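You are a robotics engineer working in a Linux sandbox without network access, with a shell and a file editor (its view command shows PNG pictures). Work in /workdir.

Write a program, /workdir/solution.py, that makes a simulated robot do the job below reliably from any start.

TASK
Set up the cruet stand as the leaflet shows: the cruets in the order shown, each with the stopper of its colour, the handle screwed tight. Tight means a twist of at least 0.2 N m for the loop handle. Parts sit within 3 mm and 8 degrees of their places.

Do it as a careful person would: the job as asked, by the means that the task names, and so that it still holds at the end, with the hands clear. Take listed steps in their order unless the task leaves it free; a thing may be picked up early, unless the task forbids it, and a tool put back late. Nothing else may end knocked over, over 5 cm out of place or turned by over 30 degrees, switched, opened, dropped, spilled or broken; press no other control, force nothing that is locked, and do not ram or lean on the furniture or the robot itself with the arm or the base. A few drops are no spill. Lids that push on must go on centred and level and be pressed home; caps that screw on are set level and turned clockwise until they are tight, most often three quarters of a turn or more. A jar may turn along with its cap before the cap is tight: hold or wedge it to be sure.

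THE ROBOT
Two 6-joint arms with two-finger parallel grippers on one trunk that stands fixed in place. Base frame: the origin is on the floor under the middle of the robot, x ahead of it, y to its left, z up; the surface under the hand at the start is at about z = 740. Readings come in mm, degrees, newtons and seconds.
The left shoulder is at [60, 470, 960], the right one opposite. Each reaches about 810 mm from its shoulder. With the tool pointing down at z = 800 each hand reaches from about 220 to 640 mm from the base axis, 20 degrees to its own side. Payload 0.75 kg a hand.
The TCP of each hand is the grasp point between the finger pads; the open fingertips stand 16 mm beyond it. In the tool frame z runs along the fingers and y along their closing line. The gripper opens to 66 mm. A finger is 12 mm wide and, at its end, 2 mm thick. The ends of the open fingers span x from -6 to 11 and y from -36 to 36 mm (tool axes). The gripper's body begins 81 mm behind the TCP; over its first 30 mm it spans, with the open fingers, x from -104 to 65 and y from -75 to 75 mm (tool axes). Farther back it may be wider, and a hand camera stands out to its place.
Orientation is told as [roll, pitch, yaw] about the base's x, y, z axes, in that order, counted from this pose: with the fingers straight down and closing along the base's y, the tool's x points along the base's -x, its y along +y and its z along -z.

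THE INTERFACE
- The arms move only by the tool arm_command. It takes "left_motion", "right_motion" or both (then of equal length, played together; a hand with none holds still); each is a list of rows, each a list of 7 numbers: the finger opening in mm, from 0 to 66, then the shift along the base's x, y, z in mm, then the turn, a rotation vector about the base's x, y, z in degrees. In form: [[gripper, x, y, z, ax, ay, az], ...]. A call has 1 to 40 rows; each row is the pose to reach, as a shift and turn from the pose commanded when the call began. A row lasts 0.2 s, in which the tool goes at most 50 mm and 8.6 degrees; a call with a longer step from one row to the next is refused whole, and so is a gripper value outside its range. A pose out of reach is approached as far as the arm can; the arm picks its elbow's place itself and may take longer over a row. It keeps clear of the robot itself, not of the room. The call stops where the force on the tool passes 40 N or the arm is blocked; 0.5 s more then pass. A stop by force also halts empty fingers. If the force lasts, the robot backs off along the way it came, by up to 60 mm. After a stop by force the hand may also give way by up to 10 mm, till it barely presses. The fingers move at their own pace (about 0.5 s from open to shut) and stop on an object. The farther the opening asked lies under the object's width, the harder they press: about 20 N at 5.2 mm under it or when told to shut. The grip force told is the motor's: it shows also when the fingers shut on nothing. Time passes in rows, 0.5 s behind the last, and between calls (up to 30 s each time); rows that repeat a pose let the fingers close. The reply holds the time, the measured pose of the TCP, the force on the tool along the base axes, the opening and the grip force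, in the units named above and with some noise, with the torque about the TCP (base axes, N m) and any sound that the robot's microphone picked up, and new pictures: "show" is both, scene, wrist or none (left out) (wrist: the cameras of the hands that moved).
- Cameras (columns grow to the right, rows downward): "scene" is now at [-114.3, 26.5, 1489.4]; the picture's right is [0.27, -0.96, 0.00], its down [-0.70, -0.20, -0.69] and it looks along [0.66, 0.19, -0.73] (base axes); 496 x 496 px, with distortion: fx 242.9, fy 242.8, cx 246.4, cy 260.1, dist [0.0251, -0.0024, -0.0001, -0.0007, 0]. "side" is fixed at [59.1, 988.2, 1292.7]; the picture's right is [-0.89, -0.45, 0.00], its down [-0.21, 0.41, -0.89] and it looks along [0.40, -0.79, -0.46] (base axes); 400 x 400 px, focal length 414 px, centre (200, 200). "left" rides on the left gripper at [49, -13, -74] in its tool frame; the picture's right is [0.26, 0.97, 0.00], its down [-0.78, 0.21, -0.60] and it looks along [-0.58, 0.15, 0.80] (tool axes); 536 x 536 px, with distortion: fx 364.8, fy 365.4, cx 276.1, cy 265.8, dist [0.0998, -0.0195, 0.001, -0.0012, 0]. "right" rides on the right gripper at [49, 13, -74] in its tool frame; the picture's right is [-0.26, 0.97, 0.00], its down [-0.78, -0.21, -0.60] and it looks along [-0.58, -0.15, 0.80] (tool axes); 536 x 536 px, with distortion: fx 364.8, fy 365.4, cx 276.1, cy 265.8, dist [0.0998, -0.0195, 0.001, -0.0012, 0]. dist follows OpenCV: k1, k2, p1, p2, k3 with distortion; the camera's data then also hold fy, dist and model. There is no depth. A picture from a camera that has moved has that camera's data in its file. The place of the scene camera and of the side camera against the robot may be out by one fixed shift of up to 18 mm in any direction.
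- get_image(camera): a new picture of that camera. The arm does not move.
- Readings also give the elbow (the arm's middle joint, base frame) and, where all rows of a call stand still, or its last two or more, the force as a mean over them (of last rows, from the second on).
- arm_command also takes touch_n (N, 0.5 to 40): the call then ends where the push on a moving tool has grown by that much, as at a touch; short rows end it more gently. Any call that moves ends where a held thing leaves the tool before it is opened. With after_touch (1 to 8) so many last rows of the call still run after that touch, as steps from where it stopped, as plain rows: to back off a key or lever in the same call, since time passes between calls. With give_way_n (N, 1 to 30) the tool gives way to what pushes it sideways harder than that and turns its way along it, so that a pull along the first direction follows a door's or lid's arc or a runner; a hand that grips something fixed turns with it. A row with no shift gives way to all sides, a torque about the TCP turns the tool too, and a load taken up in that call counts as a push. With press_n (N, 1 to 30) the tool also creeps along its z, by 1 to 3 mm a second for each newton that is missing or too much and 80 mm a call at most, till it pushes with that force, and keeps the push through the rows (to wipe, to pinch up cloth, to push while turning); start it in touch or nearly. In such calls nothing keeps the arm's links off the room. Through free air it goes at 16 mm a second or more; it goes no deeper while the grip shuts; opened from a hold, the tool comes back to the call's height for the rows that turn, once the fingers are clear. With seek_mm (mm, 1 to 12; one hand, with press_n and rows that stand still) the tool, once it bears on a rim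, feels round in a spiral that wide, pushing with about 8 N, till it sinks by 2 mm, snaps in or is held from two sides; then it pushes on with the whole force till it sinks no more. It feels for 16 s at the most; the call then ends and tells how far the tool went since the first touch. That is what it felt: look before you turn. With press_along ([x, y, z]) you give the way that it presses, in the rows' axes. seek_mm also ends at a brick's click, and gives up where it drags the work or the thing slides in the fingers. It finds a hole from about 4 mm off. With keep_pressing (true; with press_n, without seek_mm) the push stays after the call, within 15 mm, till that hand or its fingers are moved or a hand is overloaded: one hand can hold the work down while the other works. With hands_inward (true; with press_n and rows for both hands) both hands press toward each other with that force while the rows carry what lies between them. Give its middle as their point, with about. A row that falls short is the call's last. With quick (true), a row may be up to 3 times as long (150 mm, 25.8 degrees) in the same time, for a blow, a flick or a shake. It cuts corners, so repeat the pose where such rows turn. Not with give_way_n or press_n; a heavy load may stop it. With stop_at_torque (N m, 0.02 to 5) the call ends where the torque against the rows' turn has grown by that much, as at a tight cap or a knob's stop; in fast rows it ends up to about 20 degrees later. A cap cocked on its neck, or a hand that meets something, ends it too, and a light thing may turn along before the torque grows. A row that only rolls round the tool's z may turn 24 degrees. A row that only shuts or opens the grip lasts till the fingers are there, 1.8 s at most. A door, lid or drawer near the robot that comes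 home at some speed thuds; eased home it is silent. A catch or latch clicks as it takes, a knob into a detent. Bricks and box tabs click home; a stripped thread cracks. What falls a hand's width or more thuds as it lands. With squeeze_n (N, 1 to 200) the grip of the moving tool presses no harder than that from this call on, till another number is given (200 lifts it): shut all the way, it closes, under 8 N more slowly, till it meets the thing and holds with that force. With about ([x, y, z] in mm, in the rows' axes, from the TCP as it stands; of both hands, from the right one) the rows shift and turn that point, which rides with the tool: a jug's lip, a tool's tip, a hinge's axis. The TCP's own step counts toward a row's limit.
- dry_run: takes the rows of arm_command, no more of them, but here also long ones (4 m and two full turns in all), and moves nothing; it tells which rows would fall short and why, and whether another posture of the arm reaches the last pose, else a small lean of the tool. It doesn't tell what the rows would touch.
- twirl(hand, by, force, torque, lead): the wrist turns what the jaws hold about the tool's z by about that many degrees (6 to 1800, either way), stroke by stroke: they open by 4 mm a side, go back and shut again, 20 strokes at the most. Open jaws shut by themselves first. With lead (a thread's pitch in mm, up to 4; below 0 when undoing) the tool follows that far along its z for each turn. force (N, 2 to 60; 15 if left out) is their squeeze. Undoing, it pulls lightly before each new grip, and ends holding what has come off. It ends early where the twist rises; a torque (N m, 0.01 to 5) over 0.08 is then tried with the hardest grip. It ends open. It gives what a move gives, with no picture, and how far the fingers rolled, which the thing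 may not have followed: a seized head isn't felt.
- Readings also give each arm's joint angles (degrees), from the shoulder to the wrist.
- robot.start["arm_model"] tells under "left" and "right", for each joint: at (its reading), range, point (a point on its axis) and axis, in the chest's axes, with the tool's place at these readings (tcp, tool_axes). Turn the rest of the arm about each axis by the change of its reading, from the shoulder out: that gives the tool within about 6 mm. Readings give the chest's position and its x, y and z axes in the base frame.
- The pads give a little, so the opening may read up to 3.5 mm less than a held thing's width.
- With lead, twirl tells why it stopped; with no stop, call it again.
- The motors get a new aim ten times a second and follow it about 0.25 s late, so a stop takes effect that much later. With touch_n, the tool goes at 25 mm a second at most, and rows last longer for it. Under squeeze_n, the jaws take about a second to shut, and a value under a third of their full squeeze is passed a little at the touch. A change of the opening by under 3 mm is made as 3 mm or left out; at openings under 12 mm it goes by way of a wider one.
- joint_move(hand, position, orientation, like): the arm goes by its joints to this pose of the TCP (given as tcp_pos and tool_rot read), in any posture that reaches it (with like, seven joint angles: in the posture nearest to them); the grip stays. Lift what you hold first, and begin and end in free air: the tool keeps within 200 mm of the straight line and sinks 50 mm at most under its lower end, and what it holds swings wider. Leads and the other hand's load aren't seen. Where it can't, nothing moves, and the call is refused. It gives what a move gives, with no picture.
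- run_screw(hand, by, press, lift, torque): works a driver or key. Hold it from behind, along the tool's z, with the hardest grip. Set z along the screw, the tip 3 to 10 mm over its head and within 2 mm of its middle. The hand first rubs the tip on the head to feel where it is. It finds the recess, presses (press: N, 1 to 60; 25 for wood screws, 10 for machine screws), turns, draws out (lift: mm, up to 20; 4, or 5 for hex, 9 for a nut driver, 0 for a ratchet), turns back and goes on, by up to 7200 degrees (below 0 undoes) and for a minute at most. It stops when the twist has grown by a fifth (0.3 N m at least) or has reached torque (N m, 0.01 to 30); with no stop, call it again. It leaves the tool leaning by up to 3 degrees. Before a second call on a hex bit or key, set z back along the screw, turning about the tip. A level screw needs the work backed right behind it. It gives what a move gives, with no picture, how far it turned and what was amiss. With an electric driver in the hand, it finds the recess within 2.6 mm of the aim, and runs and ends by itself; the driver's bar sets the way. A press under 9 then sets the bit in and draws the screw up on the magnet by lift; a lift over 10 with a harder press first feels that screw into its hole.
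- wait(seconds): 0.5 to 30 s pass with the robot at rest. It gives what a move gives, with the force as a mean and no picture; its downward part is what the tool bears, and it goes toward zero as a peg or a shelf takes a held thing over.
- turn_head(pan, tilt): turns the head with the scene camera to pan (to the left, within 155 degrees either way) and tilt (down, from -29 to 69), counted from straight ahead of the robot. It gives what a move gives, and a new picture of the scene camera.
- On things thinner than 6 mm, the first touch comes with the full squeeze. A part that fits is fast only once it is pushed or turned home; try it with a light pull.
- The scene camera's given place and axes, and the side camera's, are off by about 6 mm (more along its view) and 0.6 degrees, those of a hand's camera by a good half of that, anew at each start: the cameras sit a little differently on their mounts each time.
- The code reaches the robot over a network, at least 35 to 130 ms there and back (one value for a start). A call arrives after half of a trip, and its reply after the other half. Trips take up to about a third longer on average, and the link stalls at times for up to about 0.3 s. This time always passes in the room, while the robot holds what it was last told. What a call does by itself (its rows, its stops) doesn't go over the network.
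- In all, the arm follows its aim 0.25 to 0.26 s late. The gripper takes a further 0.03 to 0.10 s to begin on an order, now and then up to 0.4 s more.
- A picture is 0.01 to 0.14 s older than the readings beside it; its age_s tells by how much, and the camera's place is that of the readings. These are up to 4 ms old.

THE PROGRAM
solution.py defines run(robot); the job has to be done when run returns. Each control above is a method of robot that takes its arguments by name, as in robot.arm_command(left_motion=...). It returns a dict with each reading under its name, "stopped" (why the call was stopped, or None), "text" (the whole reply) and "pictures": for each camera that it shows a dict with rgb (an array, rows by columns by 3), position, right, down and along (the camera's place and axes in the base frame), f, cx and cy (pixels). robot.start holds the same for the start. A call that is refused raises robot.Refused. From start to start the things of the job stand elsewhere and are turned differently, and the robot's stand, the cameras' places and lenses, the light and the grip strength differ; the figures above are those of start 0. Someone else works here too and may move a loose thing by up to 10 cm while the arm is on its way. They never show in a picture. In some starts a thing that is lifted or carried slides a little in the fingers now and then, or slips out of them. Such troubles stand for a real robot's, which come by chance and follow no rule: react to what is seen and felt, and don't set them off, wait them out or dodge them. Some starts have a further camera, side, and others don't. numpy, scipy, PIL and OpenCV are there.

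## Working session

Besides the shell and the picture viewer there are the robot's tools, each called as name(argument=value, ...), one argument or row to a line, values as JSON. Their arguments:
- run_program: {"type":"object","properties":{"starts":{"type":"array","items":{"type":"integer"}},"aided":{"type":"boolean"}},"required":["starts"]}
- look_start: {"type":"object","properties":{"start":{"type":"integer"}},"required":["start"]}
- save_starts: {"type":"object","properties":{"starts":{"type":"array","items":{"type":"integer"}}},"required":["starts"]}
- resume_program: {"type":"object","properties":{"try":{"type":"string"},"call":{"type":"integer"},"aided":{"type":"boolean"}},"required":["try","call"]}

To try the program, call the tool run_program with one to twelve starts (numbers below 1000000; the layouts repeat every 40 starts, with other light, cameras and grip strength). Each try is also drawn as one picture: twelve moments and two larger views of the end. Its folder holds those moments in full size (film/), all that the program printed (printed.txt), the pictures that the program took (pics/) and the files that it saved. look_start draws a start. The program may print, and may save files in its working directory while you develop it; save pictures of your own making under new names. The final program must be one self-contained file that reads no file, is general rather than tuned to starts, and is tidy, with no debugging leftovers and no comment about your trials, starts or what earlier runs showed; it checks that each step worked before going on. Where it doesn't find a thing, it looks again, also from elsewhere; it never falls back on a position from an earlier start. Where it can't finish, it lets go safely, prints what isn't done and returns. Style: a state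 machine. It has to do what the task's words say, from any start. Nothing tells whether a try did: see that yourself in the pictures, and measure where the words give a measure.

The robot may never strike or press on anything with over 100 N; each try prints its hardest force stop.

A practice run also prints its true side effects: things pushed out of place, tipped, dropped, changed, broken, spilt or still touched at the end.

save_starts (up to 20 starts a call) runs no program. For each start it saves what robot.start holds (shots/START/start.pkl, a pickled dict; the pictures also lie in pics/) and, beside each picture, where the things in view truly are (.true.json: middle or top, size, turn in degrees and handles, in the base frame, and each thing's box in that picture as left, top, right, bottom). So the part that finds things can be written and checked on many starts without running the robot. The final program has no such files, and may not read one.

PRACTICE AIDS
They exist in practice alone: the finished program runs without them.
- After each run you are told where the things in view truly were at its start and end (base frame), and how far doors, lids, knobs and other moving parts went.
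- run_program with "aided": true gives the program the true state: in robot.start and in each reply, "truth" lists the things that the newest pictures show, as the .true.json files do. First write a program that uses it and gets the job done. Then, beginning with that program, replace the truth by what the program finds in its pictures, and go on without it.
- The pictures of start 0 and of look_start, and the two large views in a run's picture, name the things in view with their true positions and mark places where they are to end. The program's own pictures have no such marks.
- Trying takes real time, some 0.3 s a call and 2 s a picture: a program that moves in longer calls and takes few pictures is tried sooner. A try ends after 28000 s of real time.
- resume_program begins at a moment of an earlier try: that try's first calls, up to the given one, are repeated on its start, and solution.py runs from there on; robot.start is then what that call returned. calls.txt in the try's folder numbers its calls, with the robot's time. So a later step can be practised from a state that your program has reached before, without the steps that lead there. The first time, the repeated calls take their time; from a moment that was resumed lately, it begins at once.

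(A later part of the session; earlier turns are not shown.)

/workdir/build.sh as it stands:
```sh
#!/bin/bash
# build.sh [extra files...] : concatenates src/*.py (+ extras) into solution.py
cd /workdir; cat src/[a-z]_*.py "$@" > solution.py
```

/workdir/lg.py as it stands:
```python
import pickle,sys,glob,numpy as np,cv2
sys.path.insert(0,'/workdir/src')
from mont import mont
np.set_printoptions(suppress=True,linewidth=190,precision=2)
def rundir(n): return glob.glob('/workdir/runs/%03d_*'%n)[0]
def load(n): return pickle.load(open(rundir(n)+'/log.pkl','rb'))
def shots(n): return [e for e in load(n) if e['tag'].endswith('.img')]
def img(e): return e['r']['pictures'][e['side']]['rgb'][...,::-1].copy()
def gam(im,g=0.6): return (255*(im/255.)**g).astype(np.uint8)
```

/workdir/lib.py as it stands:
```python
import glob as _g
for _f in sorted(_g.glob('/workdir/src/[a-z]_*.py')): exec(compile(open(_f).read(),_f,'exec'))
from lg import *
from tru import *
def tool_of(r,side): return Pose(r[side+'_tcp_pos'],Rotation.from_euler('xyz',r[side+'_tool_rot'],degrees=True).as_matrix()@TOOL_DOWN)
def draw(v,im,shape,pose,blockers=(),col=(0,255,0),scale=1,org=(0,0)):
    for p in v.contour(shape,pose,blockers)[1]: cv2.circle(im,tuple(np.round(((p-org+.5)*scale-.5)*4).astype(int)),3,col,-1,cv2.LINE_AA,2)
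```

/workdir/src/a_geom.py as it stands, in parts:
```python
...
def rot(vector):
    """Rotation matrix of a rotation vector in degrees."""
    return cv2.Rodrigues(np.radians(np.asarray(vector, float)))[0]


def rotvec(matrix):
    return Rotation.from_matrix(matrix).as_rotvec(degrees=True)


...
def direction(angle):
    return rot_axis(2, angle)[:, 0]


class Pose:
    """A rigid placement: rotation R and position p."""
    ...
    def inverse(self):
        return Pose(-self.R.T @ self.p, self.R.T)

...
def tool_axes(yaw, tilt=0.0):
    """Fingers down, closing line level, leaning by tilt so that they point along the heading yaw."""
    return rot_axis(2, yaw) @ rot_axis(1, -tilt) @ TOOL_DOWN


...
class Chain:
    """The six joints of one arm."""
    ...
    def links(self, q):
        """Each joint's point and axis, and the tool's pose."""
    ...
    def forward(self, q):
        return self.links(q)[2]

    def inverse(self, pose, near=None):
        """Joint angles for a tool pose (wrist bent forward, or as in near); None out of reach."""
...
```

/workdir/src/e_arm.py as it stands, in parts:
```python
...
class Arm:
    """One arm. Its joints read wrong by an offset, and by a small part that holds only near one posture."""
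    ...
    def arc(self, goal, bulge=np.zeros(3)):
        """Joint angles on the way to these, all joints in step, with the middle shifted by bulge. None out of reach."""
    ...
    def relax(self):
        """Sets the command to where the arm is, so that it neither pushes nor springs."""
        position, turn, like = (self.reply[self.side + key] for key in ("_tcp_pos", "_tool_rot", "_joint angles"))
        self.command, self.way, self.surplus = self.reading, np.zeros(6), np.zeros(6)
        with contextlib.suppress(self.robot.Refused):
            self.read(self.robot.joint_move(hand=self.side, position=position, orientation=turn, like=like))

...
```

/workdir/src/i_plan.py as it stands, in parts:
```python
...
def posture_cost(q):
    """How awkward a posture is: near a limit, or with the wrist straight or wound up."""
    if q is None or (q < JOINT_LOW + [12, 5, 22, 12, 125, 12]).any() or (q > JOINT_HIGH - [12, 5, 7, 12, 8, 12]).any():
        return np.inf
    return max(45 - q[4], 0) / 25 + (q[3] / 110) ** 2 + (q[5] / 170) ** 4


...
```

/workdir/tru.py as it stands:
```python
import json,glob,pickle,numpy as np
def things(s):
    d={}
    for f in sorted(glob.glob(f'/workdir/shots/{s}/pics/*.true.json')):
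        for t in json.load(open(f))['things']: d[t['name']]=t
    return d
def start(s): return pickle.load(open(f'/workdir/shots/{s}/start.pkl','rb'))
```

```bash
cd /workdir && cat src/d_view.py src/g_find.py; cat vw.py
```

```text
# ---------------------------------------------------------------- pictures, and fitting shapes to them

def spread(shift, turn):
    """A covariance of a pose from its standard deviations in mm and degrees."""
    return np.diag(np.r_[np.ones(3) * shift, np.ones(3) * turn] ** 2)


def pose_change(old, new, shape):
    return np.r_[new(shape.middle) - old(shape.middle), rotvec(new.R @ old.R.T)]


def changed_pose(pose, change, shape):
    return pose.turned(rot(change[3:]), pose(shape.middle)).shifted(change[:3])


class Sighting:
    """A shape fitted to a picture: its pose, what the edges alone say of it, and how well they bear it out."""

    def __init__(self, pose, information=np.zeros((6, 6)), pull=np.zeros(6), match=0.0, share=0.0):
        self.pose, self.information, self.pull, self.match, self.share = pose, information, pull, match, share


class View:
    """One picture with its camera. Blockers are the (shape, pose) pairs that may hide what is looked for."""

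    def __init__(self, picture, pose=None):
        u, _, vt = np.linalg.svd(np.array([picture["right"], picture["down"], picture["along"]], float).T)
        self.pose = pose or Pose(picture["position"], u @ vt)
        self.focal = np.array([picture["f"], picture.get("fy", picture["f"])])
        self.centre = np.array([picture["cx"], picture["cy"]])
        self.dist = np.array(picture.get("dist", np.zeros(5)), float)
        self.rgb = picture["rgb"]
        self.size = self.rgb.shape[0]
        self.smooth = cv2.GaussianBlur(self.rgb.astype(np.float32), (0, 0), 0.7)
        soft = cv2.GaussianBlur(self.smooth, (0, 0), 0.8)
        gx, gy = cv2.Sobel(soft, -1, 1, 0) / 8, cv2.Sobel(soft, -1, 0, 1) / 8
        xx, xy, yy = (gx * gx).mean(2), (gx * gy).mean(2), (gy * gy).mean(2)
        self.grain = 3 * np.sqrt(np.percentile(xx + yy, 25)) + 0.3
        self.edge_maps = np.zeros((8, self.size, self.size), np.float32)
        for k in range(8):
            c, s = np.cos(k * np.pi / 8), np.sin(k * np.pi / 8)
            across = np.maximum(c * c * xx + 2 * c * s * xy + s * s * yy, 0)
            contrast = np.sqrt(across) - np.sqrt(np.maximum(xx + yy - across, 0))
            self.edge_maps[k] = cv2.GaussianBlur(contrast / (np.sqrt(xx + yy) + self.grain), (0, 0), 1.0)

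    def project(self, points):
        local = (np.asarray(points, float) - self.pose.p) @ self.pose.R
        depth = np.maximum(local[..., 2], 1e-3)
        x, y = np.clip(local[..., 0] / depth, -1.6, 1.6), np.clip(local[..., 1] / depth, -1.6, 1.6)
        k1, k2, p1, p2, _ = self.dist
        r2 = x * x + y * y
        gain = 1 + k1 * r2 + k2 * r2 * r2
        return np.stack([x * gain + 2 * p1 * x * y + p2 * (r2 + 2 * x * x),
                         y * gain + p1 * (r2 + 2 * y * y) + 2 * p2 * x * y], -1) * self.focal + self.centre

    def rays(self, pixels):
        matrix = np.array([[self.focal[0], 0, self.centre[0]], [0, self.focal[1], self.centre[1]], [0, 0, 1]])
        xy = cv2.undistortPoints(np.array(pixels, float).reshape(-1, 1, 2), matrix, self.dist)[:, 0]
        return unit(np.c_[xy, np.ones(len(xy))] @ self.pose.R.T)

    def on_level(self, pixels, height):
        rays = self.rays(pixels)
        return self.pose.p + rays * (height - self.pose.p[2]) / np.minimum(rays[:, 2:], -1e-3)

    def inside(self, pixels, border=4):
        return ((pixels >= border) & (pixels <= self.size - 1 - border)).all(-1)

    def sample(self, image, pixels):
        return cv2.remap(image, pixels.astype(np.float32), None, cv2.INTER_LINEAR, borderMode=cv2.BORDER_REPLICATE)

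    def clear(self, points, blockers):
        """Which points the camera sees."""
        seen = self.inside(self.project(points))
        for shape, pose in blockers:
            if seen.any():
                back = pose.inverse()
                seen[seen] = ~shape.hides(back(self.pose.p), back(points[seen]))
        return seen

    def silhouette(self, bodies):
        """The pixels that these (shape, pose) pairs cover, holes and all."""
        mask = np.zeros((self.size, self.size), np.uint8)
        for shape, pose in bodies:
            pixels = np.round(self.project(pose(np.concatenate(shape.pieces))) * 8).astype(np.int32)
            for piece in np.split(pixels, np.cumsum([len(piece) for piece in shape.pieces])[:-1]):
                cv2.fillConvexPoly(mask, cv2.convexHull(piece), 1, shift=3)
        return mask.astype(bool)

    def contour(self, shape, pose, blockers):
        """The edge points that show, their pixels and normals in the picture, and their share of all edges."""
        eye = pose.inverse()(self.pose.p)
        points, tangents, _, _, drawn = shape.edges(eye)
        drawn[drawn] = ~shape.hides(eye, points[drawn])
        points, tangents = pose(points[drawn]), tangents[drawn] @ pose.R.T
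        seen = self.clear(points, blockers)
        pixels = self.project(points[seen])
        along = self.project(points[seen] + 0.1 * tangents[seen]) - pixels
        return points[seen], pixels, unit(along[:, ::-1] * [1, -1]), seen.sum() / max(len(seen), 1)

    def scores(self, pixels, normals):
        """How clearly an edge with that normal runs through each pixel, from -1 to 1."""
        bins = np.round(np.arctan2(normals[..., 1], normals[..., 0]) / np.pi * 8).astype(int) % 8
        cells = np.clip(np.round(pixels).astype(int), 0, self.size - 1)
        return self.edge_maps[bins, cells[..., 1], cells[..., 0]]

    def slide(self, shape, pose, reach, blockers):
        """The pose moved across the picture, by up to reach mm, to where the most edges agree."""
        points, pixels, normals, _ = self.contour(shape, pose, blockers)
        if len(points) < 10:
            return pose
        middle = points.mean(0)
        radius = int(np.clip(reach * self.focal[0] / norm(middle - self.pose.p), 2, 80))
        maps = np.pad(self.edge_maps, ((0, 0), (radius, radius), (radius, radius)))
        bins = np.round(np.arctan2(normals[:, 1], normals[:, 0]) / np.pi * 8).astype(int) % 8
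        steps = np.arange(-radius, radius + 1)
        total = -0.04 * len(points) * (steps[:, None] ** 2 + steps ** 2) / radius ** 2
        for (x, y), k in zip(np.round(pixels).astype(int), bins):
            total += maps[k, y:y + len(steps), x:x + len(steps)]
        y, x = np.unravel_index(total.argmax(), total.shape)
        pixel = self.project(middle)
        return pose.turned(swing(*self.rays([pixel, pixel + [steps[x], steps[y]]])), self.pose.p)

    def crossings(self, pixels, normals, length):
        """Where edges cross each normal within length pixels, and a weight for each."""
        steps = np.arange(-length - 1.5, length + 1.6, 0.5)
        line = pixels[:, None] + steps[None, :, None] * normals[:, None]
        beside = (normals[:, ::-1] * [1, -1])[:, None]
        profile = np.mean([self.sample(self.smooth, line + a * beside) for a in (-1.2, 0, 1.2)], axis=0)
        slope = np.sqrt(((profile[:, 2:] - profile[:, :-2]) ** 2).mean(2))
        slope = ndimage.convolve1d(slope, [0.25, 0.5, 0.25], axis=1)
        a, b, c = slope[:, :-2], slope[:, 1:-1], slope[:, 2:]
        places = steps[2:-2] + 0.25 * np.clip((a - c) / np.minimum(a - 2 * b + c, -1e-6), -1, 1)
        strength = b * b / (b * b + self.grain ** 2) * np.sqrt(b / (b.max(1, keepdims=True) + 1e-6))
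        return places, strength * ((b > a) & (b >= c))

    def fit(self, shape, expected, covariance, blockers, pose=None, lengths=(7, 4, 2.5)):
        """Refines a pose on the picture's edges, held to the expected pose as firmly as the covariance says."""
        pose, prior = pose or expected, np.linalg.inv(covariance)
        for length in lengths:
            points, pixels, normals, _ = self.contour(shape, pose, blockers)
            if len(points) < 10:
                return Sighting(expected)
            places, strength = self.crossings(pixels, normals, length)
            rates = np.stack([((self.project(points + 0.1 * e) - pixels) * normals).sum(1) * 10 for e in np.eye(3)], 1)
            rates = np.c_[rates, np.radians(np.cross(points - pose(shape.middle), rates))]
            worth = min(1.0, 180 / norm(points.mean(0) - self.pose.p)) / 3
            so_far, change = pose_change(expected, pose, shape), np.zeros(6)
            for width in np.geomspace(length / 2, max(length / 6, 0.6), 8):
                votes = strength * np.exp(-0.5 * ((places - (rates @ change)[:, None]) / width) ** 2)
                weighted = rates.T * worth * votes.sum(1) / (votes.sum(1) + 0.15)
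                information, pull = weighted @ rates, weighted @ ((votes * places).sum(1) / (votes.sum(1) + 1e-9))
                change = np.linalg.solve(information + prior, pull - prior @ so_far)
            pose = changed_pose(pose, change, shape)
        points, pixels, normals, share = self.contour(shape, pose, blockers)
        match = float(self.scores(pixels, normals).sum() / (len(points) + 5))
        return Sighting(pose, information, pull - information @ change, match, share)


def find_mount(picture, tool, opening):
    """The hand camera's pose in the tool's frame, from where the open fingers show, and how well they match."""
    view, fingers = View(picture), make_fingers(opening)
    view.pose = tool.inverse() @ view.pose
    points, _, normals, _ = view.contour(fingers, Pose(), [])
    near_tip = points[:, 2] > -15
    steps = np.arange(-13, 13.1, 1.3)
    shifts = np.array(list(itertools.product(steps, repeat=3)))
    scores = view.scores(view.project(points[near_tip] + shifts[:, None]), normals[near_tip][None]).mean(1)
    best = Pose(shifts[np.argmax(scores - 0.0003 * (shifts ** 2).sum(1))])
    sighting = view.fit(fingers, Pose(), spread(3.5, 0.3), [], best, lengths=(10, 6, 4, 3))
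    return sighting.pose.inverse() @ view.pose, sighting.match


# ---------------------------------------------------------------- finding things anywhere in a picture

TINTS = {"blue": (-0.32, 0.37), "yellow": (0.11, -0.65), "green": (-0.38, -0.19), "pink": (0.41, 0.06)}
LYING = {"cruet": (90.0, 18.6), "stopper": (76.0, 4.9), "handle": (96.0, 13.8)}  # lean of the axis, height of the foot


def resting(kind, place, yaw, lying=False):
    """The pose of a thing on the table with its middle over place; lying, its top points along yaw."""
    lean, height = LYING[kind] if lying else (0.0, 0.0)
    R = rot_axis(2, yaw) @ rot_axis(1, lean)
    return Pose([*(place[:2] - R[:2] @ SHAPES[kind].middle), TABLE + height], R)


def table_grid(step, low=(200, -560), high=(800, 700), height=0.0):
    x, y = np.meshgrid(np.arange(low[0], high[0], step), np.arange(low[1], high[1], step), indexing="ij")
    return np.stack([x, y, np.full(x.shape, TABLE + height)], -1)


def log_colours(view):
    """Each pixel's red and blue against its green, and its brightness, as logarithms."""
    red, green, blue = np.moveaxis(np.log(cv2.GaussianBlur(view.smooth, (0, 0), 1.0) + 6), 2, 0)
    return np.dstack([red - green, blue - green, (red + green + blue) / 3])


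def table_colour(view, blockers):
    points = table_grid(8, (350, -400), (580, 400)).reshape(-1, 3)
    return np.median(view.sample(log_colours(view), view.project(points[view.clear(points, blockers)])[None])[0], axis=0)


def colour_mask(view, tints, colour):
    way = unit(TINTS[colour])
    along, across = tints[..., :2] @ way, abs(tints[..., :2] @ [way[1], -way[0]])
    mask = (along > 0.55 * norm(TINTS[colour])) & (across < 0.35 * along + 0.03) & (view.smooth.min(2) < 200)
    return cv2.morphologyEx(mask.astype(np.uint8), cv2.MORPH_CLOSE, np.ones((5, 5), np.uint8))


def centroid(mask):
    moments = cv2.moments(mask.view(np.uint8))
    return np.array([moments["m10"], moments["m01"]]) / max(moments["m00"], 1)


def find_coloured(view, kind, mask, blockers, wall):
    """Poses, standing or lying, in which a cruet or stopper covers blobs of the mask, each with its overlap."""
    shape, found = SHAPES[kind], []
    open_view = ~view.silhouette(blockers)
    count, labels, stats, centres = cv2.connectedComponentsWithStats(mask & open_view)
    for label in range(1, count):
        middle = view.on_level(centres[label], TABLE + 20)[0]
        scale = view.focal[0] / norm(middle - view.pose.p)
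        on_bench = 180 < middle[0] < wall + 2 * shape.middle[2] and -560 < middle[1] < 700
        if not (on_bench and 0.15 < stats[label, 4] / scale ** 2 / shape.area < 2):
            continue
        fits = []
        for lying, yaw in [(False, 0)] + [(True, yaw) for yaw in range(0, 360, 30)]:
            pose, blob = resting(kind, middle, yaw, lying), labels == label
            for _ in range(3):
                cover = view.silhouette([(shape, pose)]) & open_view
                for other in np.flatnonzero(np.bincount(labels[cover], minlength=count) > stats[:, 4] / 2):
                    blob |= labels == other
                overlap = np.count_nonzero(cover & blob) / np.count_nonzero(cover | blob)
                goal, now = view.on_level([centroid(blob), centroid(cover)], pose(shape.middle)[2])
                pose = pose.shifted(goal - now)
            fits.append((overlap, pose))
        found += [fits[0]] + sorted(fits[1:], key=lambda fit: -fit[0])[:2]
    return [(overlap, pose) for overlap, pose in found if overlap > 0.5 and pose.p[0] < wall]


def find_by_edges(view, kind, blockers, wall, step=1.5):
    """Poses on the table in which the edges of a flat part, seen from above, agree with the picture's."""
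    shape, level, found = SHAPES[kind], {"stand": DISC_TOP, "block": BLOCK_HEIGHT}.get(kind, RING_HEIGHT), []
    grid = table_grid(step, high=(wall, 700), height=level)
    pixels = view.project(grid)
    shown = view.inside(pixels) & (view.sample(np.float32(view.silhouette(blockers)), pixels) == 0)
    if not shown.any():
        return []
    box = ndimage.find_objects(shown.astype(int))[0]
    grid, pixels, shown = grid[box], pixels[box], shown[box]
    maps = [view.scores(pixels, (view.project(grid + direction(22.5 * k)) - pixels)[..., ::-1] * [1, -1]) * shown
            for k in range(8)]
    reach = int(110 / step)
    maps = np.pad([cv2.GaussianBlur(each, (0, 0), 0.8) for each in maps], ((0, 0), (reach, reach), (reach, reach)))
    stances = {"stand": [(0, False)], "frame": [(yaw, False) for yaw in range(0, 90, 6)],
               "block": [(yaw, False) for yaw in range(0, 180, 3)],
               "handle": [(yaw, True) for yaw in range(0, 360, 10)] + [(yaw, False) for yaw in range(0, 180, 20)]}
    for yaw, lying in stances[kind]:
        pose = resting(kind, np.zeros(2), yaw, lying)
        points, tangents, _, _, drawn = shape.edges(pose.inverse()(UP * 1e4))
        low = np.flatnonzero(drawn & (abs(pose(points)[:, 2] - TABLE - level) < 6))[::2]
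        total = np.zeros(shown.shape, np.float32)
        for point, tangent in zip(pose(points[low]), tangents[low] @ pose.R.T):
            x, y = np.round(point[:2] / step).astype(int) + reach
            total += maps[round(heading(tangent) / 22.5) % 8, x:x + len(total), y:y + len(total[0])]
        best = np.unravel_index(total.argmax(), total.shape)
        found.append((total[best] / (len(low) + 30), pose.shifted(grid[best] * [1, 1, 0])))
    return sorted(found, key=lambda fit: -fit[0])[:3]


def find_plan_view(masks):
    """The centres, by colour, of four like dots at the corners of a square: the leaflet's view from above."""
    dots = []
    for mask in masks.values():
        _, labels, stats, centres = cv2.connectedComponentsWithStats(ndimage.binary_fill_holes(mask).view(np.uint8))
        dots.append([(centre, area) for centre, (_, _, width, height, area) in zip(centres[1:], stats[1:])
                     if area > 60 and area > 0.6 * width * height and 0.5 < width / height < 2])
    best, least = None, 0.25
    for four in itertools.product(*dots):
        centres, areas = (np.array(column, float) for column in zip(*four))
        order = np.argsort([heading(centre) for centre in centres - centres.mean(0)])
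        a, b, c, d = centres[order]
        side = np.sqrt(abs(np.linalg.det([a - c, b - d])) / 2) + 1e-6
        fault = norm(a - b + c - d) / side + np.log(areas).std() / 3 + abs(np.sqrt(areas.mean()) / side - 0.52)
        if fault < least:
            best, least = {list(masks)[k]: centres[k] for k in order}, fault
    return best


CELL = 4.0
MAP = table_grid(CELL)


def cells(points):
    """Indices into a map of the table."""
    index = np.clip(np.round((points[..., :2] - MAP[0, 0, :2]) / CELL).astype(int), 0, np.array(MAP.shape[:2]) - 1)
    return index[..., 0], index[..., 1]


def relief(shape, pose):
    """A map of how high the shape stands over the table."""
    heights = np.zeros(MAP.shape[:2], np.float32)
    for piece in sorted((pose(piece) for piece in shape.pieces), key=lambda piece: piece[:, 2].max()):
        outline = cv2.convexHull(np.stack(cells(piece)[::-1], 1).astype(np.int32))
        cv2.fillConvexPoly(heights, outline, float(piece[:, 2].max() - TABLE))
    return heights
from lib import *
import sys,os
def LOG(run):
    G=pickle.load(open('/workdir/runs/%s/log.pkl'%run,'rb')); fs=sorted([f for f in glob.glob('/workdir/runs/%s/pics/*.png'%run) if not os.path.basename(f).startswith('000')],key=lambda f:int(os.path.basename(f).split('_')[0]))
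    ns=[i for i,(n,k,r) in enumerate(G['calls'],1) if k.get('show')]; assert len(ns)==len(fs),(len(ns),len(fs))
    G['file']=dict(zip(ns,fs)); G['by']={d['n']:d for d in G['views']}; return G
def picture(G,d): return dict(d['pic'],rgb=cv2.imread(G['file'][d['n']])[...,::-1].copy())
def mkview(G,d): return View(picture(G,d),Pose(*d['cam']))
def overlay(G,d,size=536,marks=True):
    v=mkview(G,d); im=gam(v.rgb[...,::-1].copy(),.8); sc=size/536; im=cv2.resize(im,None,fx=sc,fy=sc,interpolation=cv2.INTER_CUBIC if sc>1 else cv2.INTER_AREA)
    items=[(SHAPES[k.split()[-1]],Pose(*p)) for k,p in d['poses'].items()]; F=(make_fingers(d['w'],.6),Pose(*d['tool']))
    if marks:
        for s,p in items: draw(v,im,s,p,[F]+[o for o in items if o[1] is not p],scale=sc)
    return im
def rebuild(G,d,prev=None):
    """A Scene and Shot as at view d, with the poses of view prev (default d)."""
    arm=Arm.__new__(Arm); arm.side=d['side']; arm.chain=Chain(arm.side); arm.mount=Pose(*d['mount']); arm.reading=arm.anchor=d['q']; arm.width=d['w']; arm.local=np.zeros(6); arm.held=None
    arm.offset=arm.chain.inverse(Pose(*d['tool']),d['q'])-d['q']
    things={}
    for k,p in (prev or d)['poses'].items():
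        w=k.split(); t=things[k]=Thing(w[-1],w[0] if len(w)>1 else None); t.pose=Pose(*p)
    sc=Scene([arm],list(things.values())); sc.table_colour[arm]=d['table']; sc.wall=G['maps'][3]; sc.clutter,sc.on_table,sc.leaflets=G['maps'][:3]
    sc.covariance[:6,:6]*=.02
    for t in things.values(): sc.rest(t,t.pose,1.5,2)
    shot=Shot(arm,picture(G,d))
    if d['held']: t=arm.held=things[d['held']]; t.grip=shot.tool.inverse()@Pose(*d['poses'][d['held']]); t.pose=None
    return sc,shot,things
if __name__=='__main__':
    G=LOG(sys.argv[1]); a,b=int(sys.argv[2]),int(sys.argv[3]); size=int(sys.argv[4]) if len(sys.argv)>4 else 450
    ds=[d for d in G['views'] if a<=d['n']<=b]
    mont([overlay(G,d,size,len(sys.argv)<=5) for d in ds],'v/a.jpg',min(len(ds),max(1,1400//size)),None,['%d %s'%(d['n'],d['tag']) for d in ds])
```

```bash
cd /workdir && cat exp7.py; cat tr.sh; cat fr3.py; W=170 ./tr.sh 027_start6 1 100000 | grep -n -E "MOVE|SETBACK" | head -40
```

```text
import pickle
def run(robot):
    arm=Arm(robot,'left'); other=Arm(robot,'right'); other.run(other.arc(other.chain.inverse(Pose([370,-440,1020],tool_axes(0)))))
    out=[]
    def send(c,n=2,**k):
        a,b=arm.chain.forward(arm.command),arm.chain.forward(c); arm.command=c.copy()
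        row=[66.,*map(float,b.p-a.p),*map(float,rotvec(b.R@a.R.T))]
        arm.read(robot.arm_command(left_motion=[row]*n,**k)); out.append((tag,c.copy(),arm.reading.copy(),arm.reply['clock']))
    P=Pose([450,40,860],tool_axes(-40))
    arm.run(arm.arc(arm.chain.inverse(P.raised(30)))); arm.go(P,8)
    tag='zero2'
    for s in range(25): send(arm.command)
    for s in range(25): send(arm.command,1)
    for s in range(15): send(arm.command,8)
    tag='wait'
    for s in range(40):
        arm.read(robot.wait(seconds=0.5)); out.append((tag,arm.command.copy(),arm.reading.copy(),arm.reply['clock']))
    tag='waist'
    for s in range(50):
        c=arm.command.copy(); c[0]+=.1*(-1)**(s//10); send(c)
    tag='q6'
    for s in range(50):
        c=arm.command.copy(); c[5]+=1.5*(-1)**(s//10); send(c)
    tag='shoulder'
    for s in range(50):
        c=arm.command.copy(); c[1]+=-.3*(-1)**(s//5); send(c)
    tag='shoulder8'
    for s in range(50):
        c=arm.command.copy(); c[1]+=-.3*(-1)**(s//5); send(c,8)
    pickle.dump(out,open('out.pkl','wb'))
#!/bin/bash
# tr.sh RUN from to : trace lines between two call numbers
awk -F'[/ ]' -v a=${2:-0} -v b=${3:-99999} '$1>=a && $1<=b' runs/$1/trace.txt | cut -c1-${W:-190}
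from lib import *
import sys
run,a,b=sys.argv[1],int(sys.argv[2]),int(sys.argv[3])
G=pickle.load(open('/workdir/runs/%s/log.pkl'%run,'rb')); cmd={}; lastt=0
for i,(n,k,r) in enumerate(G['calls'],1):
    side='right' if 'right_motion' in k or k.get('hand')=='right' else 'left'; ch=Chain(side); q=np.array(r[side+'_joint angles'])[[0,1,3,4,5,6]]
    if n=='joint_move': cmd[side]=Pose(k['position'],Rotation.from_euler('xyz',k['orientation'],degrees=True).as_matrix()@TOOL_DOWN); rows=[]
    else: rows=k[side+'_motion']; P=cmd[side]; cmd[side]=Pose(P.p+rows[-1][1:4],rot(rows[-1][4:])@P.R)
    c=ch.inverse(cmd[side],q)
    if a<=i<=b:
        T=tool_of(r,side); F=ch.forward(q); span=lambda P:norm(P.p-HAND*P.axis-ch.shoulder)
        print(i,side[0],len(rows),'dt%.1f'%(r['clock']-lastt),'q',q,'err',c is not None and c-q,'span %.1f cmd %.1f tcp %.1f'%(span(F),span(cmd[side]),span(T)),[l for l in r['text'].split('\n') if ':' not in l[:30] and 'joints allow' not in l])
    lastt=r['clock']
18:33/14 == MOVE frame left 15 90 cost 3.82 from [409.5 375.  750. ]  to None None T[408, 378] y-78 t0 z740
31:66/22 == MOVE blue cruet left 8 270 cost 0.42 from [297.1 118.6 790. ]  to None None T[300, 118] y-78 t0 z740
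44:94/30 == MOVE green cruet left 20 330 cost 0.97 from [547.1 136.4 790. ]  to None None T[550, 140] y-32 t0 z740
57:126/38 == MOVE yellow cruet left 30 285 cost 2.64 from [ 287.3 -160.7  790. ]  to None None T[294, -159] y70 t0 z740
70:165/46 == MOVE pink cruet right 40 90 cost 5.74 from [ 539.8 -185.5  789.9]  to None None T[546, -180] y58 t0 z740
83:204/54 == MOVE yellow stopper left 15 330 cost 3.12 from [297.3  15.1 760. ]  to None None T[300, 16] y-79 t0 z740
85:226/57 == MOVE yellow stopper left 28 0 cost 4.42 from [297.1  15.1 759.9]  to None None T[300, 16] y-79 t0 z740
89:249/60 == MOVE yellow stopper left -20 225 cost 5.00 from [297.   15.  759.8]  to None None T[300, 16] y-79 t0 z740
102:280/68 == MOVE blue stopper left -90 180 cost 13.96 from [344.4 -26.  749.8] lying to [365.1 279.5 744.9] True T[349, -25] y2 t90 z737
104:302/71 == MOVE blue stopper left 90 0 cost 13.71 from [344.2 -25.8 750. ] lying to [488.6 252.9 744.9] True T[349, -25] y2 t90 z737
112:325/77 == MOVE blue stopper left 38 0 cost 4.78 from [492.3 273.6 749.4] lying to None None T[493, 277] y-9 t90 z738
125:351/85 == MOVE pink stopper left 15 345 cost 3.17 from [261.5 -42.3 760.1]  to None None T[266, -42] y104 t0 z740
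138:398/93 == MOVE green stopper right 28 315 cost 4.44 from [ 478.4 -295.1  760. ]  to None None T[487, -291] y64 t0 z740
151:435/101 == MOVE handle right -55 180 cost 29.93 from [531.6 -33.1 748.7] lying to [451.4 -27.  753.8] True T[535, -28] y-118 t96 z730
159:460/107 == MOVE handle right -51 0 cost 25.75 from [ 508.2 -128.2  790. ]  to [451.4 -27.  753.8] True T[513, -124] y-168 t0 z740
167:483/113 == MOVE handle left 130 0 cost 20.69 from [462.8 -74.9 748.5] lying to [325.9 276.  753.8] True T[467, -73] y11 t96 z729
170:504/116 !! SETBACK the left arm was stopped: stopped in row 4 (left hand): the held thing
174:529/127 == MOVE handle right -72 180 cost 25.44 from [457.9 -72.8 747.7] lying to [451.4 -27.  753.8] True T[462, -71] y36 t96 z729
178:551/131 !! SETBACK the right arm was stopped: stopped in row 5 (right hand): the held thi
182:578/142 == MOVE handle right 72 0 cost 25.15 from [431.2 -51.2 748.9] lying to [451.4 -27.  753.8] True T[436, -50] y28 t96 z729
190:613/148 == MOVE handle left 130 0 cost 23.06 from [457.4 -78.2 748.6] lying to [321.9 272.  753.8] True T[462, -76] y11 t96 z729
194:631/152 !! SETBACK the left arm was stopped: stopped in row 6 (left hand): the held thing
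198:656/163 == MOVE handle right -51 180 cost 10.13 from [441.6 -31.8 749.1] lying to [304.  12. 740.] False T[446, -29] y37 t96 z729
204:679/167 !! SETBACK the right arm did not get there
210:684/168 !! SETBACK the right arm did not get there
216:689/169 !! SETBACK the right arm did not get there
222:694/170 !! SETBACK the right arm did not get there
228:699/171 !! SETBACK the right arm did not get there
234:704/172 !! SETBACK the right arm did not get there
240:709/173 !! SETBACK the right arm did not get there
246:714/174 !! SETBACK the right arm did not get there
252:719/175 !! SETBACK the right arm did not get there
258:724/176 !! SETBACK the right arm did not get there
264:729/177 !! SETBACK the right arm did not get there
270:734/178 !! SETBACK the right arm did not get there
276:739/179 !! SETBACK the right arm did not get there
282:744/180 !! SETBACK the right arm did not get there
288:749/181 !! SETBACK the right arm did not get there
294:754/182 !! SETBACK the right arm did not get there
301:759/183 !! SETBACK the right arm did not get there
```

```bash
cd /workdir && python3 -c "
import pickle,collections,re
import glob
c=collections.Counter()
for f in glob.glob('runs/*/log.pkl'):
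    try: G=pickle.load(open(f,'rb'))
    except Exception as e: continue
    for n,k,r in G['calls']:
        t=r['text']
        for l in t.split('\n'):
            if re.search('short|body|reach|meet',l): c[re.sub(r'[-\d.]+','#',l)[:200]]+=1
for k,v in c.most_common(20): print(v,k)
"
```

```text
Traceback (most recent call last):
  File "<string>", line 8, in <module>
    for n,k,r in G['calls']:
                 ~^^^^^^^^^
KeyError: 'calls'
```

```bash
cd /workdir && python3 -c "
import pickle,collections,re
import glob
c=collections.Counter()
for f in sorted(glob.glob('runs/02[0-9]*/log.pkl')):
    try: G=pickle.load(open(f,'rb'))
    except Exception as e: continue
    for n,k,r in G.get('calls',[]):
        t=r['text']
        for l in t.split('\n'):
            if re.search('short|body|reach|meet|stopped',l): c[re.sub(r'[-\d.]+','#',l)[:260]]+=1
for k,v in c.most_common(20): print(v,k)
"; W=200 ./tr.sh 027_start6 430 680
```

```text
101 stopped in row # (left hand): the force on the tool changed by as much as was asked; the commanded pose now lies on the row's line, as far along as the tool got
55 right hand out of reach, approached as far as the arm can: row # (row #: the arm would meet the robot's body; short by # mm and # degrees)
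28 stopped in row # (right hand): the force on the tool changed by as much as was asked; the commanded pose now lies on the row's line, as far along as the tool got
5 stopped in row # (left hand): the held thing left the tool; the commanded pose is now the measured one
4 stopped in row # (left hand): the torque grew by the amount asked; the commanded pose is now the measured one
3 stopped in row # (right hand): the held thing left the tool; the commanded pose is now the measured one
3 stopped in row # (left hand): it sank and bears again, or is held from two sides; the commanded pose is now the measured one
435/101    after T[380, 83] y169 t0 z832 [378.   80.6 851.6] True stand T[416, 114] y-92 t0 z740 ([413.8 110.7 740.1] 85.34)
435/101 == MOVE handle right -55 180 cost 29.93 from [531.6 -33.1 748.7] lying to [451.4 -27.  753.8] True T[535, -28] y-118 t96 z730
445/104 -- grip T[535, -28] y-118 t96 z729
445/104    grip handle [-0.6  0.7  0.5] [-0.1 -0.3 -0.1]
448/105    held handle 0.22 0.67 [ 0.7  0.   0.3  2.  -0.7  0.3]
449/105 -- carry T[533, -30] y-91 t93 z826
450/105 -- set_down T[510, -125] y-165 t1 z838
452/106    held handle 0.28 0.68 [-0.1  0.6 -4.2  0.4  0.9  3.2]
460/107    after T[513, -124] y-168 t0 z740 [ 508.2 -128.2  790. ] False stand T[416, 114] y-92 t0 z740 ([413.8 110.7 740.1] 85.30)
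460/107 == MOVE handle right -51 0 cost 25.75 from [ 508.2 -128.2  790. ]  to [451.4 -27.  753.8] True T[513, -124] y-168 t0 z740
467/110 -- grip T[513, -124] y-168 t0 z740
467/110    grip handle [ 0.9 -0.4  0.6] [-0.3 -0.3 -0.1]
470/111    held handle 0.39 0.67 [-0.5  0.1 -0.5 -0.2  0.2  1. ]
471/111 -- carry T[511, -124] y-168 t1 z839
472/111 -- set_down T[465, -75] y10 t95 z833
474/112    held handle 0.30 0.68 [-0.   0.   0.1  0.1  0.4  0.2]
483/113    after T[467, -73] y11 t96 z729 [462.8 -74.9 748.5] False stand T[416, 114] y-92 t0 z740 ([413.7 110.7 740.1] 85.34)
483/113 == MOVE handle left 130 0 cost 20.69 from [462.8 -74.9 748.5] lying to [325.9 276.  753.8] True T[467, -73] y11 t96 z729
501/116 -- grip T[467, -73] y11 t96 z729
501/116    grip handle [ 0.2 -1.2 -0.1] [0.3 0.4 0.2]
504/116 !! SETBACK the left arm was stopped: stopped in row 4 (left hand): the held thing
504/116 -- recover T[462, -71] y36 t96 z729
509/117 -- survey 
529/127    find handle (0.78 [433.1 -30.9 753.8] True)
529/127 == MOVE handle right -72 180 cost 25.44 from [457.9 -72.8 747.7] lying to [451.4 -27.  753.8] True T[462, -71] y36 t96 z729
546/130 -- grip T[462, -71] y36 t96 z729
546/130    grip handle [-1.   0.4 -1.5] [ 0.  -0.1 -0.1]
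549/131    held handle 0.35 0.60 [ 0.2  0.1 -1.   3.6 -1.4 -0.4]
551/131 !! SETBACK the right arm was stopped: stopped in row 5 (right hand): the held thi
551/131 -- recover T[436, -50] y28 t96 z729
556/132 -- survey 
578/142    find handle (0.74 [415.5  -4.8 753.8] True)
578/142 == MOVE handle right 72 0 cost 25.15 from [431.2 -51.2 748.9] lying to [451.4 -27.  753.8] True T[436, -50] y28 t96 z729
597/145 -- grip T[436, -50] y28 t96 z729
597/145    grip handle [0.  0.8 0.3] [ 0.3  0.  -0.2]
600/146    held handle 0.47 0.45 [-0.3  0.2 -0.1 -0.6  0.  -0.3]
601/146 -- carry T[434, -53] y23 t95 z830
602/146 -- set_down T[465, -73] y11 t96 z832
604/147    held handle 0.45 0.45 [-0.1  0.1 -0.2 -0.2  0.1  0.1]
613/148    after T[462, -76] y11 t96 z729 [457.4 -78.2 748.6] False stand T[416, 114] y-92 t0 z740 ([413.4 111.3 740.1] 85.27)
613/148 == MOVE handle left 130 0 cost 23.06 from [457.4 -78.2 748.6] lying to [321.9 272.  753.8] True T[462, -76] y11 t96 z729
626/151 -- grip T[462, -76] y11 t96 z729
626/151    grip handle [1.2 0.5 0. ] [ 0.3  0.1 -0.2]
629/152    held handle 0.44 0.53 [-1.4  2.   2.   0.6 -0.4  0.5]
631/152 !! SETBACK the left arm was stopped: stopped in row 6 (left hand): the held thing
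631/152 -- recover T[446, -29] y37 t96 z729
636/153 -- survey 
656/163    find handle (0.73 [418.1  11.1 753.8] True)
656/163 == MOVE handle right -51 180 cost 10.13 from [441.6 -31.8 749.1] lying to [304.  12. 740.] False T[446, -29] y37 t96 z729
673/166 -- grip T[446, -29] y37 t96 z729
673/166    grip handle [ 1.  -0.1  1.5] [ 0.2  0.2 -0.3]
676/167    held handle 0.24 0.66 [-0.  -0.2  0.  -0.6  2.1  0.6]
677/167 -- carry T[446, -33] y35 t95 z834
678/167 -- set_down T[310, 14] y95 t1 z839
679/167 !! SETBACK the right arm did not get there
679/167    after T[310, 14] y95 t1 z812 None False stand T[416, 114] y-92 t0 z740 ([414.1 111.2 740.1] 85.19)
679/167 -- recover T[310, 14] y95 t1 z812
```

```bash
cd /workdir && cat > exp8.py <<'E'

import pickle,time
def run(robot):
    arms=[Arm(robot,'left'),Arm(robot,'right')]; rng=np.random.default_rng(int(abs(robot.start['left_tcp_pos'][0])*10)); out=[]; t0=time.time()
    for a in arms:
        a.run(a.arc(a.chain.inverse(Pose([370,-440*a.chain.sign,1020],tool_axes(0))))); a.relax()
    for a in arms:
        n=0; t0=time.time()
        while n<500 and time.time()-t0<200:
            p=[rng.uniform(220,400),-a.chain.sign*rng.uniform(-200,450),rng.uniform(750,960)]
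            R=rot(direction(rng.uniform(0,360))*rng.uniform(0,58))@tool_axes(rng.uniform(0,360))
            P=Pose(p,R); q=a.chain.inverse(P)
            if posture_cost(q)==np.inf: continue
            n+=1; c=a.chain.forward(a.command); s=a.command; rows=[]
            for k in np.linspace(0,1,7)[1:]:
                T=a.chain.forward(s+(q-s)*k); rows.append([40.,*map(float,T.p-c.p),*map(float,rotvec(T.R@c.R.T))])
            try: r=robot.dry_run(**{a.side+'_motion':rows}); t=r['text']
            except robot.Refused as e: t='REF '+str(e); r={}
            if n<3: print(t,list(r))
            out.append((a.side,P.p,P.R,q,t))
        print(n,time.time()-t0)
    pickle.dump(out,open('out.pkl','wb'))
E
./build.sh exp8.py
```

```text
(no output)
```

run_program(
  starts=[6],
)

```text
start 6: the program ran to its end; ended at 50 s after 1006 calls; force stops 0; side effects: none; picture: runs/028_start6/film.png
truly, at the start (base frame, mm): cruet stand middle [416.0, 114.0, 778.0], turned -92.0 degrees; ring frame middle [408.0, 378.0, 751.0], turned -78.0 degrees; pink cruet middle [546.0, -180.0, 785.0], turned 58.0 degrees; pink stopper middle [266.0, -42.0, 759.0], turned 104.0 degrees; green cruet middle [550.0, 140.0, 785.0], turned -32.0 degrees; green stopper middle [487.0, -291.0, 759.0], turned 64.0 degrees; yellow cruet middle [294.0, -159.0, 785.0], turned 70.0 degrees; yellow stopper middle [300.0, 16.0, 759.0], turned -79.0 degrees; blue cruet middle [300.0, 118.0, 785.0], turned -78.0 degrees; blue stopper middle [349.0, -25.0, 750.0], turned 2.0 degrees; loop handle middle [535.0, -28.0, 749.0], turned -118.0 degrees; drilled stopper block middle [364.0, -152.0, 752.0], turned -88.0 degrees; large tree tier middle [450.0, -440.0, 770.0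], turned -79.0 degrees; candelabra leaflet middle [726.0, -99.0, 873.0], turned 90.0 degrees
truly, at the end (base frame, mm): cruet stand middle [416.0, 114.0, 778.0], turned -92.0 degrees; ring frame middle [408.0, 378.0, 751.0], turned -78.0 degrees; pink cruet middle [546.0, -180.0, 785.0], turned 58.0 degrees; pink stopper middle [266.0, -42.0, 759.0], turned 104.0 degrees; green cruet middle [550.0, 140.0, 785.0], turned -32.0 degrees; green stopper middle [487.0, -291.0, 759.0], turned 64.0 degrees; yellow cruet middle [294.0, -159.0, 785.0], turned 70.0 degrees; yellow stopper middle [300.0, 16.0, 759.0], turned -79.0 degrees; blue cruet middle [300.0, 118.0, 785.0], turned -78.0 degrees; blue stopper middle [349.0, -25.0, 750.0], turned 2.0 degrees; loop handle middle [535.0, -28.0, 749.0], turned -118.0 degrees; large tree tier middle [450.0, -440.0, 770.0], turned -79.0 degrees; medium tree tier middle [360.0, -600.0, 769.0], turned -79.0 degrees; pointed tree top middle [510.0, -600.0, 771.0], turned -79.0 degrees; drilled stopper block middle [364.0, -152.0, 752.0], turned -88.0 degrees; cruet leaflet middle [719.0, 335.0, 873.0], turned -90.0 degrees
left hand would fall short: row 6 (row 6: joint 6 at its end (1 is at the shoulder); short by 9.0 mm and 35.0 degrees; another posture of the arm reaches the last pose) ['stopped', 'text', 'left hand would fall short', 'pictures']
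every row is in reach ['stopped', 'text', 'every row is in reach', 'pictures']
500 38.917885303497314
every row is in reach ['stopped', 'text', 'every row is in reach', 'pictures']
every row is in reach ['stopped', 'text', 'every row is in reach', 'pictures']
500 37.25336790084839
```

```bash
cd /workdir && cat > t31.py <<'E'
from lib import *
import re,collections
out=pickle.load(open('runs/028_start6/out.pkl','rb'))
c=collections.Counter(re.sub(r'[-\d.]+','#',t)[:150] for *_,t in out)
for k,v in c.most_common(12): print(v,k)
bad=[o for o in out if 'body' in o[4]]
for s,p,R,q,t in bad[:40]:
    m=1 if s=='left' else -1
    pts,_,T=Chain(s).links(q)
    print(s[0],p*[1,m,1],'wrist',pts[3]*[1,m,1],'elb',pts[2]*[1,m,1],'q',q.round(),re.findall(r'short by ([\d.]+) mm',t))
E
python3 t31.py
```

```text
880 every row is in reach
30 right hand would fall short: row # (row #: joint # at its end (# is at the shoulder); short by # mm and # degrees; another posture of the arm reaches 
25 left hand would fall short: row # (row #: joint # at its end (# is at the shoulder); short by # mm and # degrees; another posture of the arm reaches t
17 right hand would fall short: row # (row #: the arm would meet the robot's body; short by # mm and # degrees; no clear posture reaches the last pose fr
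14 left hand would fall short: row # (row #: the arm would meet the robot's body; short by # mm and # degrees; no clear posture reaches the last pose fro
13 right hand would fall short: row #, # (row #: joint # at its end (# is at the shoulder); short by # mm and # degrees; another posture of the arm reach
7 left hand would fall short: row #, # (row #: joint # at its end (# is at the shoulder); short by # mm and # degrees; another posture of the arm reache
4 right hand would fall short: row #, # (row #: joint # at its end (# is at the shoulder); short by # mm and # degrees; no clear posture reaches the las
3 left hand would fall short: row # (row #: the arm is stretched; short by # mm and # degrees; another posture of the arm reaches the last pose)
2 left hand would fall short: row #, # (row #: joint # at its end (# is at the shoulder); short by # mm and # degrees; no clear posture reaches the last
1 left hand would fall short: row # (row #: joint # at its end (# is at the shoulder); short by # mm and # degrees; no clear posture reaches the last po
1 right hand would fall short: row # (row #: joint # at its end (# is at the shoulder); short by # mm and # degrees; no clear posture reaches the last p
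l [252.33   7.5  846.32] wrist [138.16 -95.36 973.86] elb [  99.17  186.64 1068.5 ] q [ 82.  58.  50. -41. 102. -78.] ['13.0']
l [285.06 332.79 798.66] wrist [155.48 227.88 908.59] elb [ 129.54  293.66 1200.14] q [ 68.  27. 139. -65.  62.  27.] ['20.0']
l [251.06  -9.45 782.89] wrist [220.28 137.98 914.03] elb [ 155.1   273.   1173.88] q [  64.   34.  116.  149.   21. -115.] ['5.0']
l [232.38 139.79 802.11] wrist [230.35  98.81 997.55] elb [ 138.48  298.99 1201.24] q [ 65.  27. 106.  -6.  58. -50.] ['4.0']
l [223.52 146.97 779.41] wrist [116.21 123.98 946.26] elb [  90.48  282.38 1199.73] q [ 81.  27. 121. -49.  46. -99.] ['27.0']
l [220.29 -36.51 759.92] wrist [221.67 -35.22 959.61] elb [ 141.9   214.06 1106.24] q [72. 50. 69.  1. 61. -4.] ['33.0']
l [269.2  -67.16 784.68] wrist [104.16 -48.83 895.62] elb [  83.95  188.66 1077.79] q [ 85.  56.  71. -67.  62.  74.] ['42.0']
l [290.55 186.05 767.42] wrist [181.59 124.12 922.89] elb [ 130.44  269.63 1180.21] q [ 71.  33. 116. -51.  52.  41.] ['3.0']
l [276.64 338.02 778.51] wrist [262.46 178.47 897.76] elb [ 188.03  285.64 1167.89] q [ 55.  36. 118. -32.  74. -72.] ['10.0']
l [243.72 373.18 783.57] wrist [216.22 258.67 944.85] elb [ 151.5   346.22 1224.4 ] q [  54.   19.  140.  -35.   52. -136.] ['11.0']
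l [225.58  48.86 768.93] wrist [228.46 -42.69 946.39] elb [ 146.35  207.2  1090.68] q [72. 53. 65. -7. 88. 56.] ['6.0']
l [289.1  131.37 784.88] wrist [128.16 153.32 901.05] elb [ 104.79  261.89 1179.74] q [ 78.  33. 125. -93.  50.  72.] ['21.0']
l [224.19 244.72 829.98] wrist [207.42 115.7  981.48] elb [ 130.48  300.62 1204.83] q [ 67.  26. 113. -19.  79.  13.] ['6.0']
l [307.17 249.39 800.67] wrist [200.75 137.23 927.06] elb [ 140.88  278.78 1184.7 ] q [ 67.  31. 118. -50.  67. -76.] ['32.0']
r [232.58  45.91 813.3 ] wrist [ 92.82 -38.05 928.61] elb [  77.28  202.42 1107.31] q [ 86.  50.  77. -47.  88. 150.] ['39.0']
r [254.29  -4.12 769.74] wrist [146.31 112.04 891.1 ] elb [ 114.53  243.86 1158.71] q [  76.   38.  115. -131.   31.   68.] ['48.0']
r [223.22  21.78 764.11] wrist [227.55 -18.76 959.6 ] elb [ 144.94  222.21 1118.06] q [71. 48. 74. -3. 70. 46.] ['8.0']
r [245.82 -86.93 796.55] wrist [183.91 -28.44 977.17] elb [ 121.5   222.59 1129.13] q [ 76.  45.  75. -21.  40. 150.] ['16.0']
r [253.77 -93.84 785.38] wrist [166.72 -94.46 965.11] elb [ 113.78  185.53 1058.92] q [ 79.  60.  48. -27.  69.  -4.] ['32.0']
r [224.13 -30.95 796.5 ] wrist [239.74   9.74 991.39] elb [ 147.16  246.8  1150.22] q [ 69.  40.  82.  11.  49. 138.] ['14.0']
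r [239.11 241.81 776.52] wrist [154.5  133.83 921.64] elb [ 115.92  271.07 1185.61] q [ 74.  31. 120. -38.  63.  20.] ['44.0']
r [264.22 -33.12 758.85] wrist [204.36 -67.61 946.22] elb [ 133.78  195.22 1072.47] q [ 75.  57.  58. -21.  72.  -8.] ['20.0']
r [255.5  340.19 803.22] wrist [129.65 239.8  921.39] elb [ 109.67  305.84 1213.35] q [ 73.  23. 144. -60.  60.  -1.] ['32.0']
r [245.96 204.47 776.12] wrist [162.38  93.67 919.72] elb [ 118.62  254.53 1169.13] q [ 75.  36. 111. -36.  69. -44.] ['48.0']
r [239.04 274.54 760.5 ] wrist [237.27 274.66 960.19] elb [ 153.09  367.43 1232.79] q [ 48.  16. 140.  -1.  24. 116.] ['7.0']
r [318.63   6.14 781.51] wrist [206.32  41.6  942.79] elb [ 136.91  244.81 1152.28] q [ 71.  40.  95. -55.  35. -23.] ['6.0']
r [223.13 150.51 802.35] wrist [231.48 108.36 997.37] elb [ 138.62  304.19 1204.8 ] q [ 65.  26. 108.  -4.  58. 119.] ['6.0']
r [232.62 107.3  803.1 ] wrist [264.73 266.94 918.71] elb [ 193.44  337.65 1201.41] q [ 45.  27. 134. 109.  46.  88.] ['21.0']
r [262.8   30.92 753.3 ] wrist [120.7   64.2  889.61] elb [  96.49  226.08 1141.03] q [ 81.  42. 105. -78.  44. 104.] ['41.0']
r [298.06  25.48 792.29] wrist [152.37 -59.36 899.34] elb [ 109.39  186.96 1065.11] q [ 80.  59.  65. -52.  87. -61.] ['43.0']
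r [236.6  135.53 768.35] wrist [ 84.46 144.37 897.42] elb [  76.2   254.35 1176.41] q [ 86.  34. 125. -79.  50.  49.] ['90.0']
```

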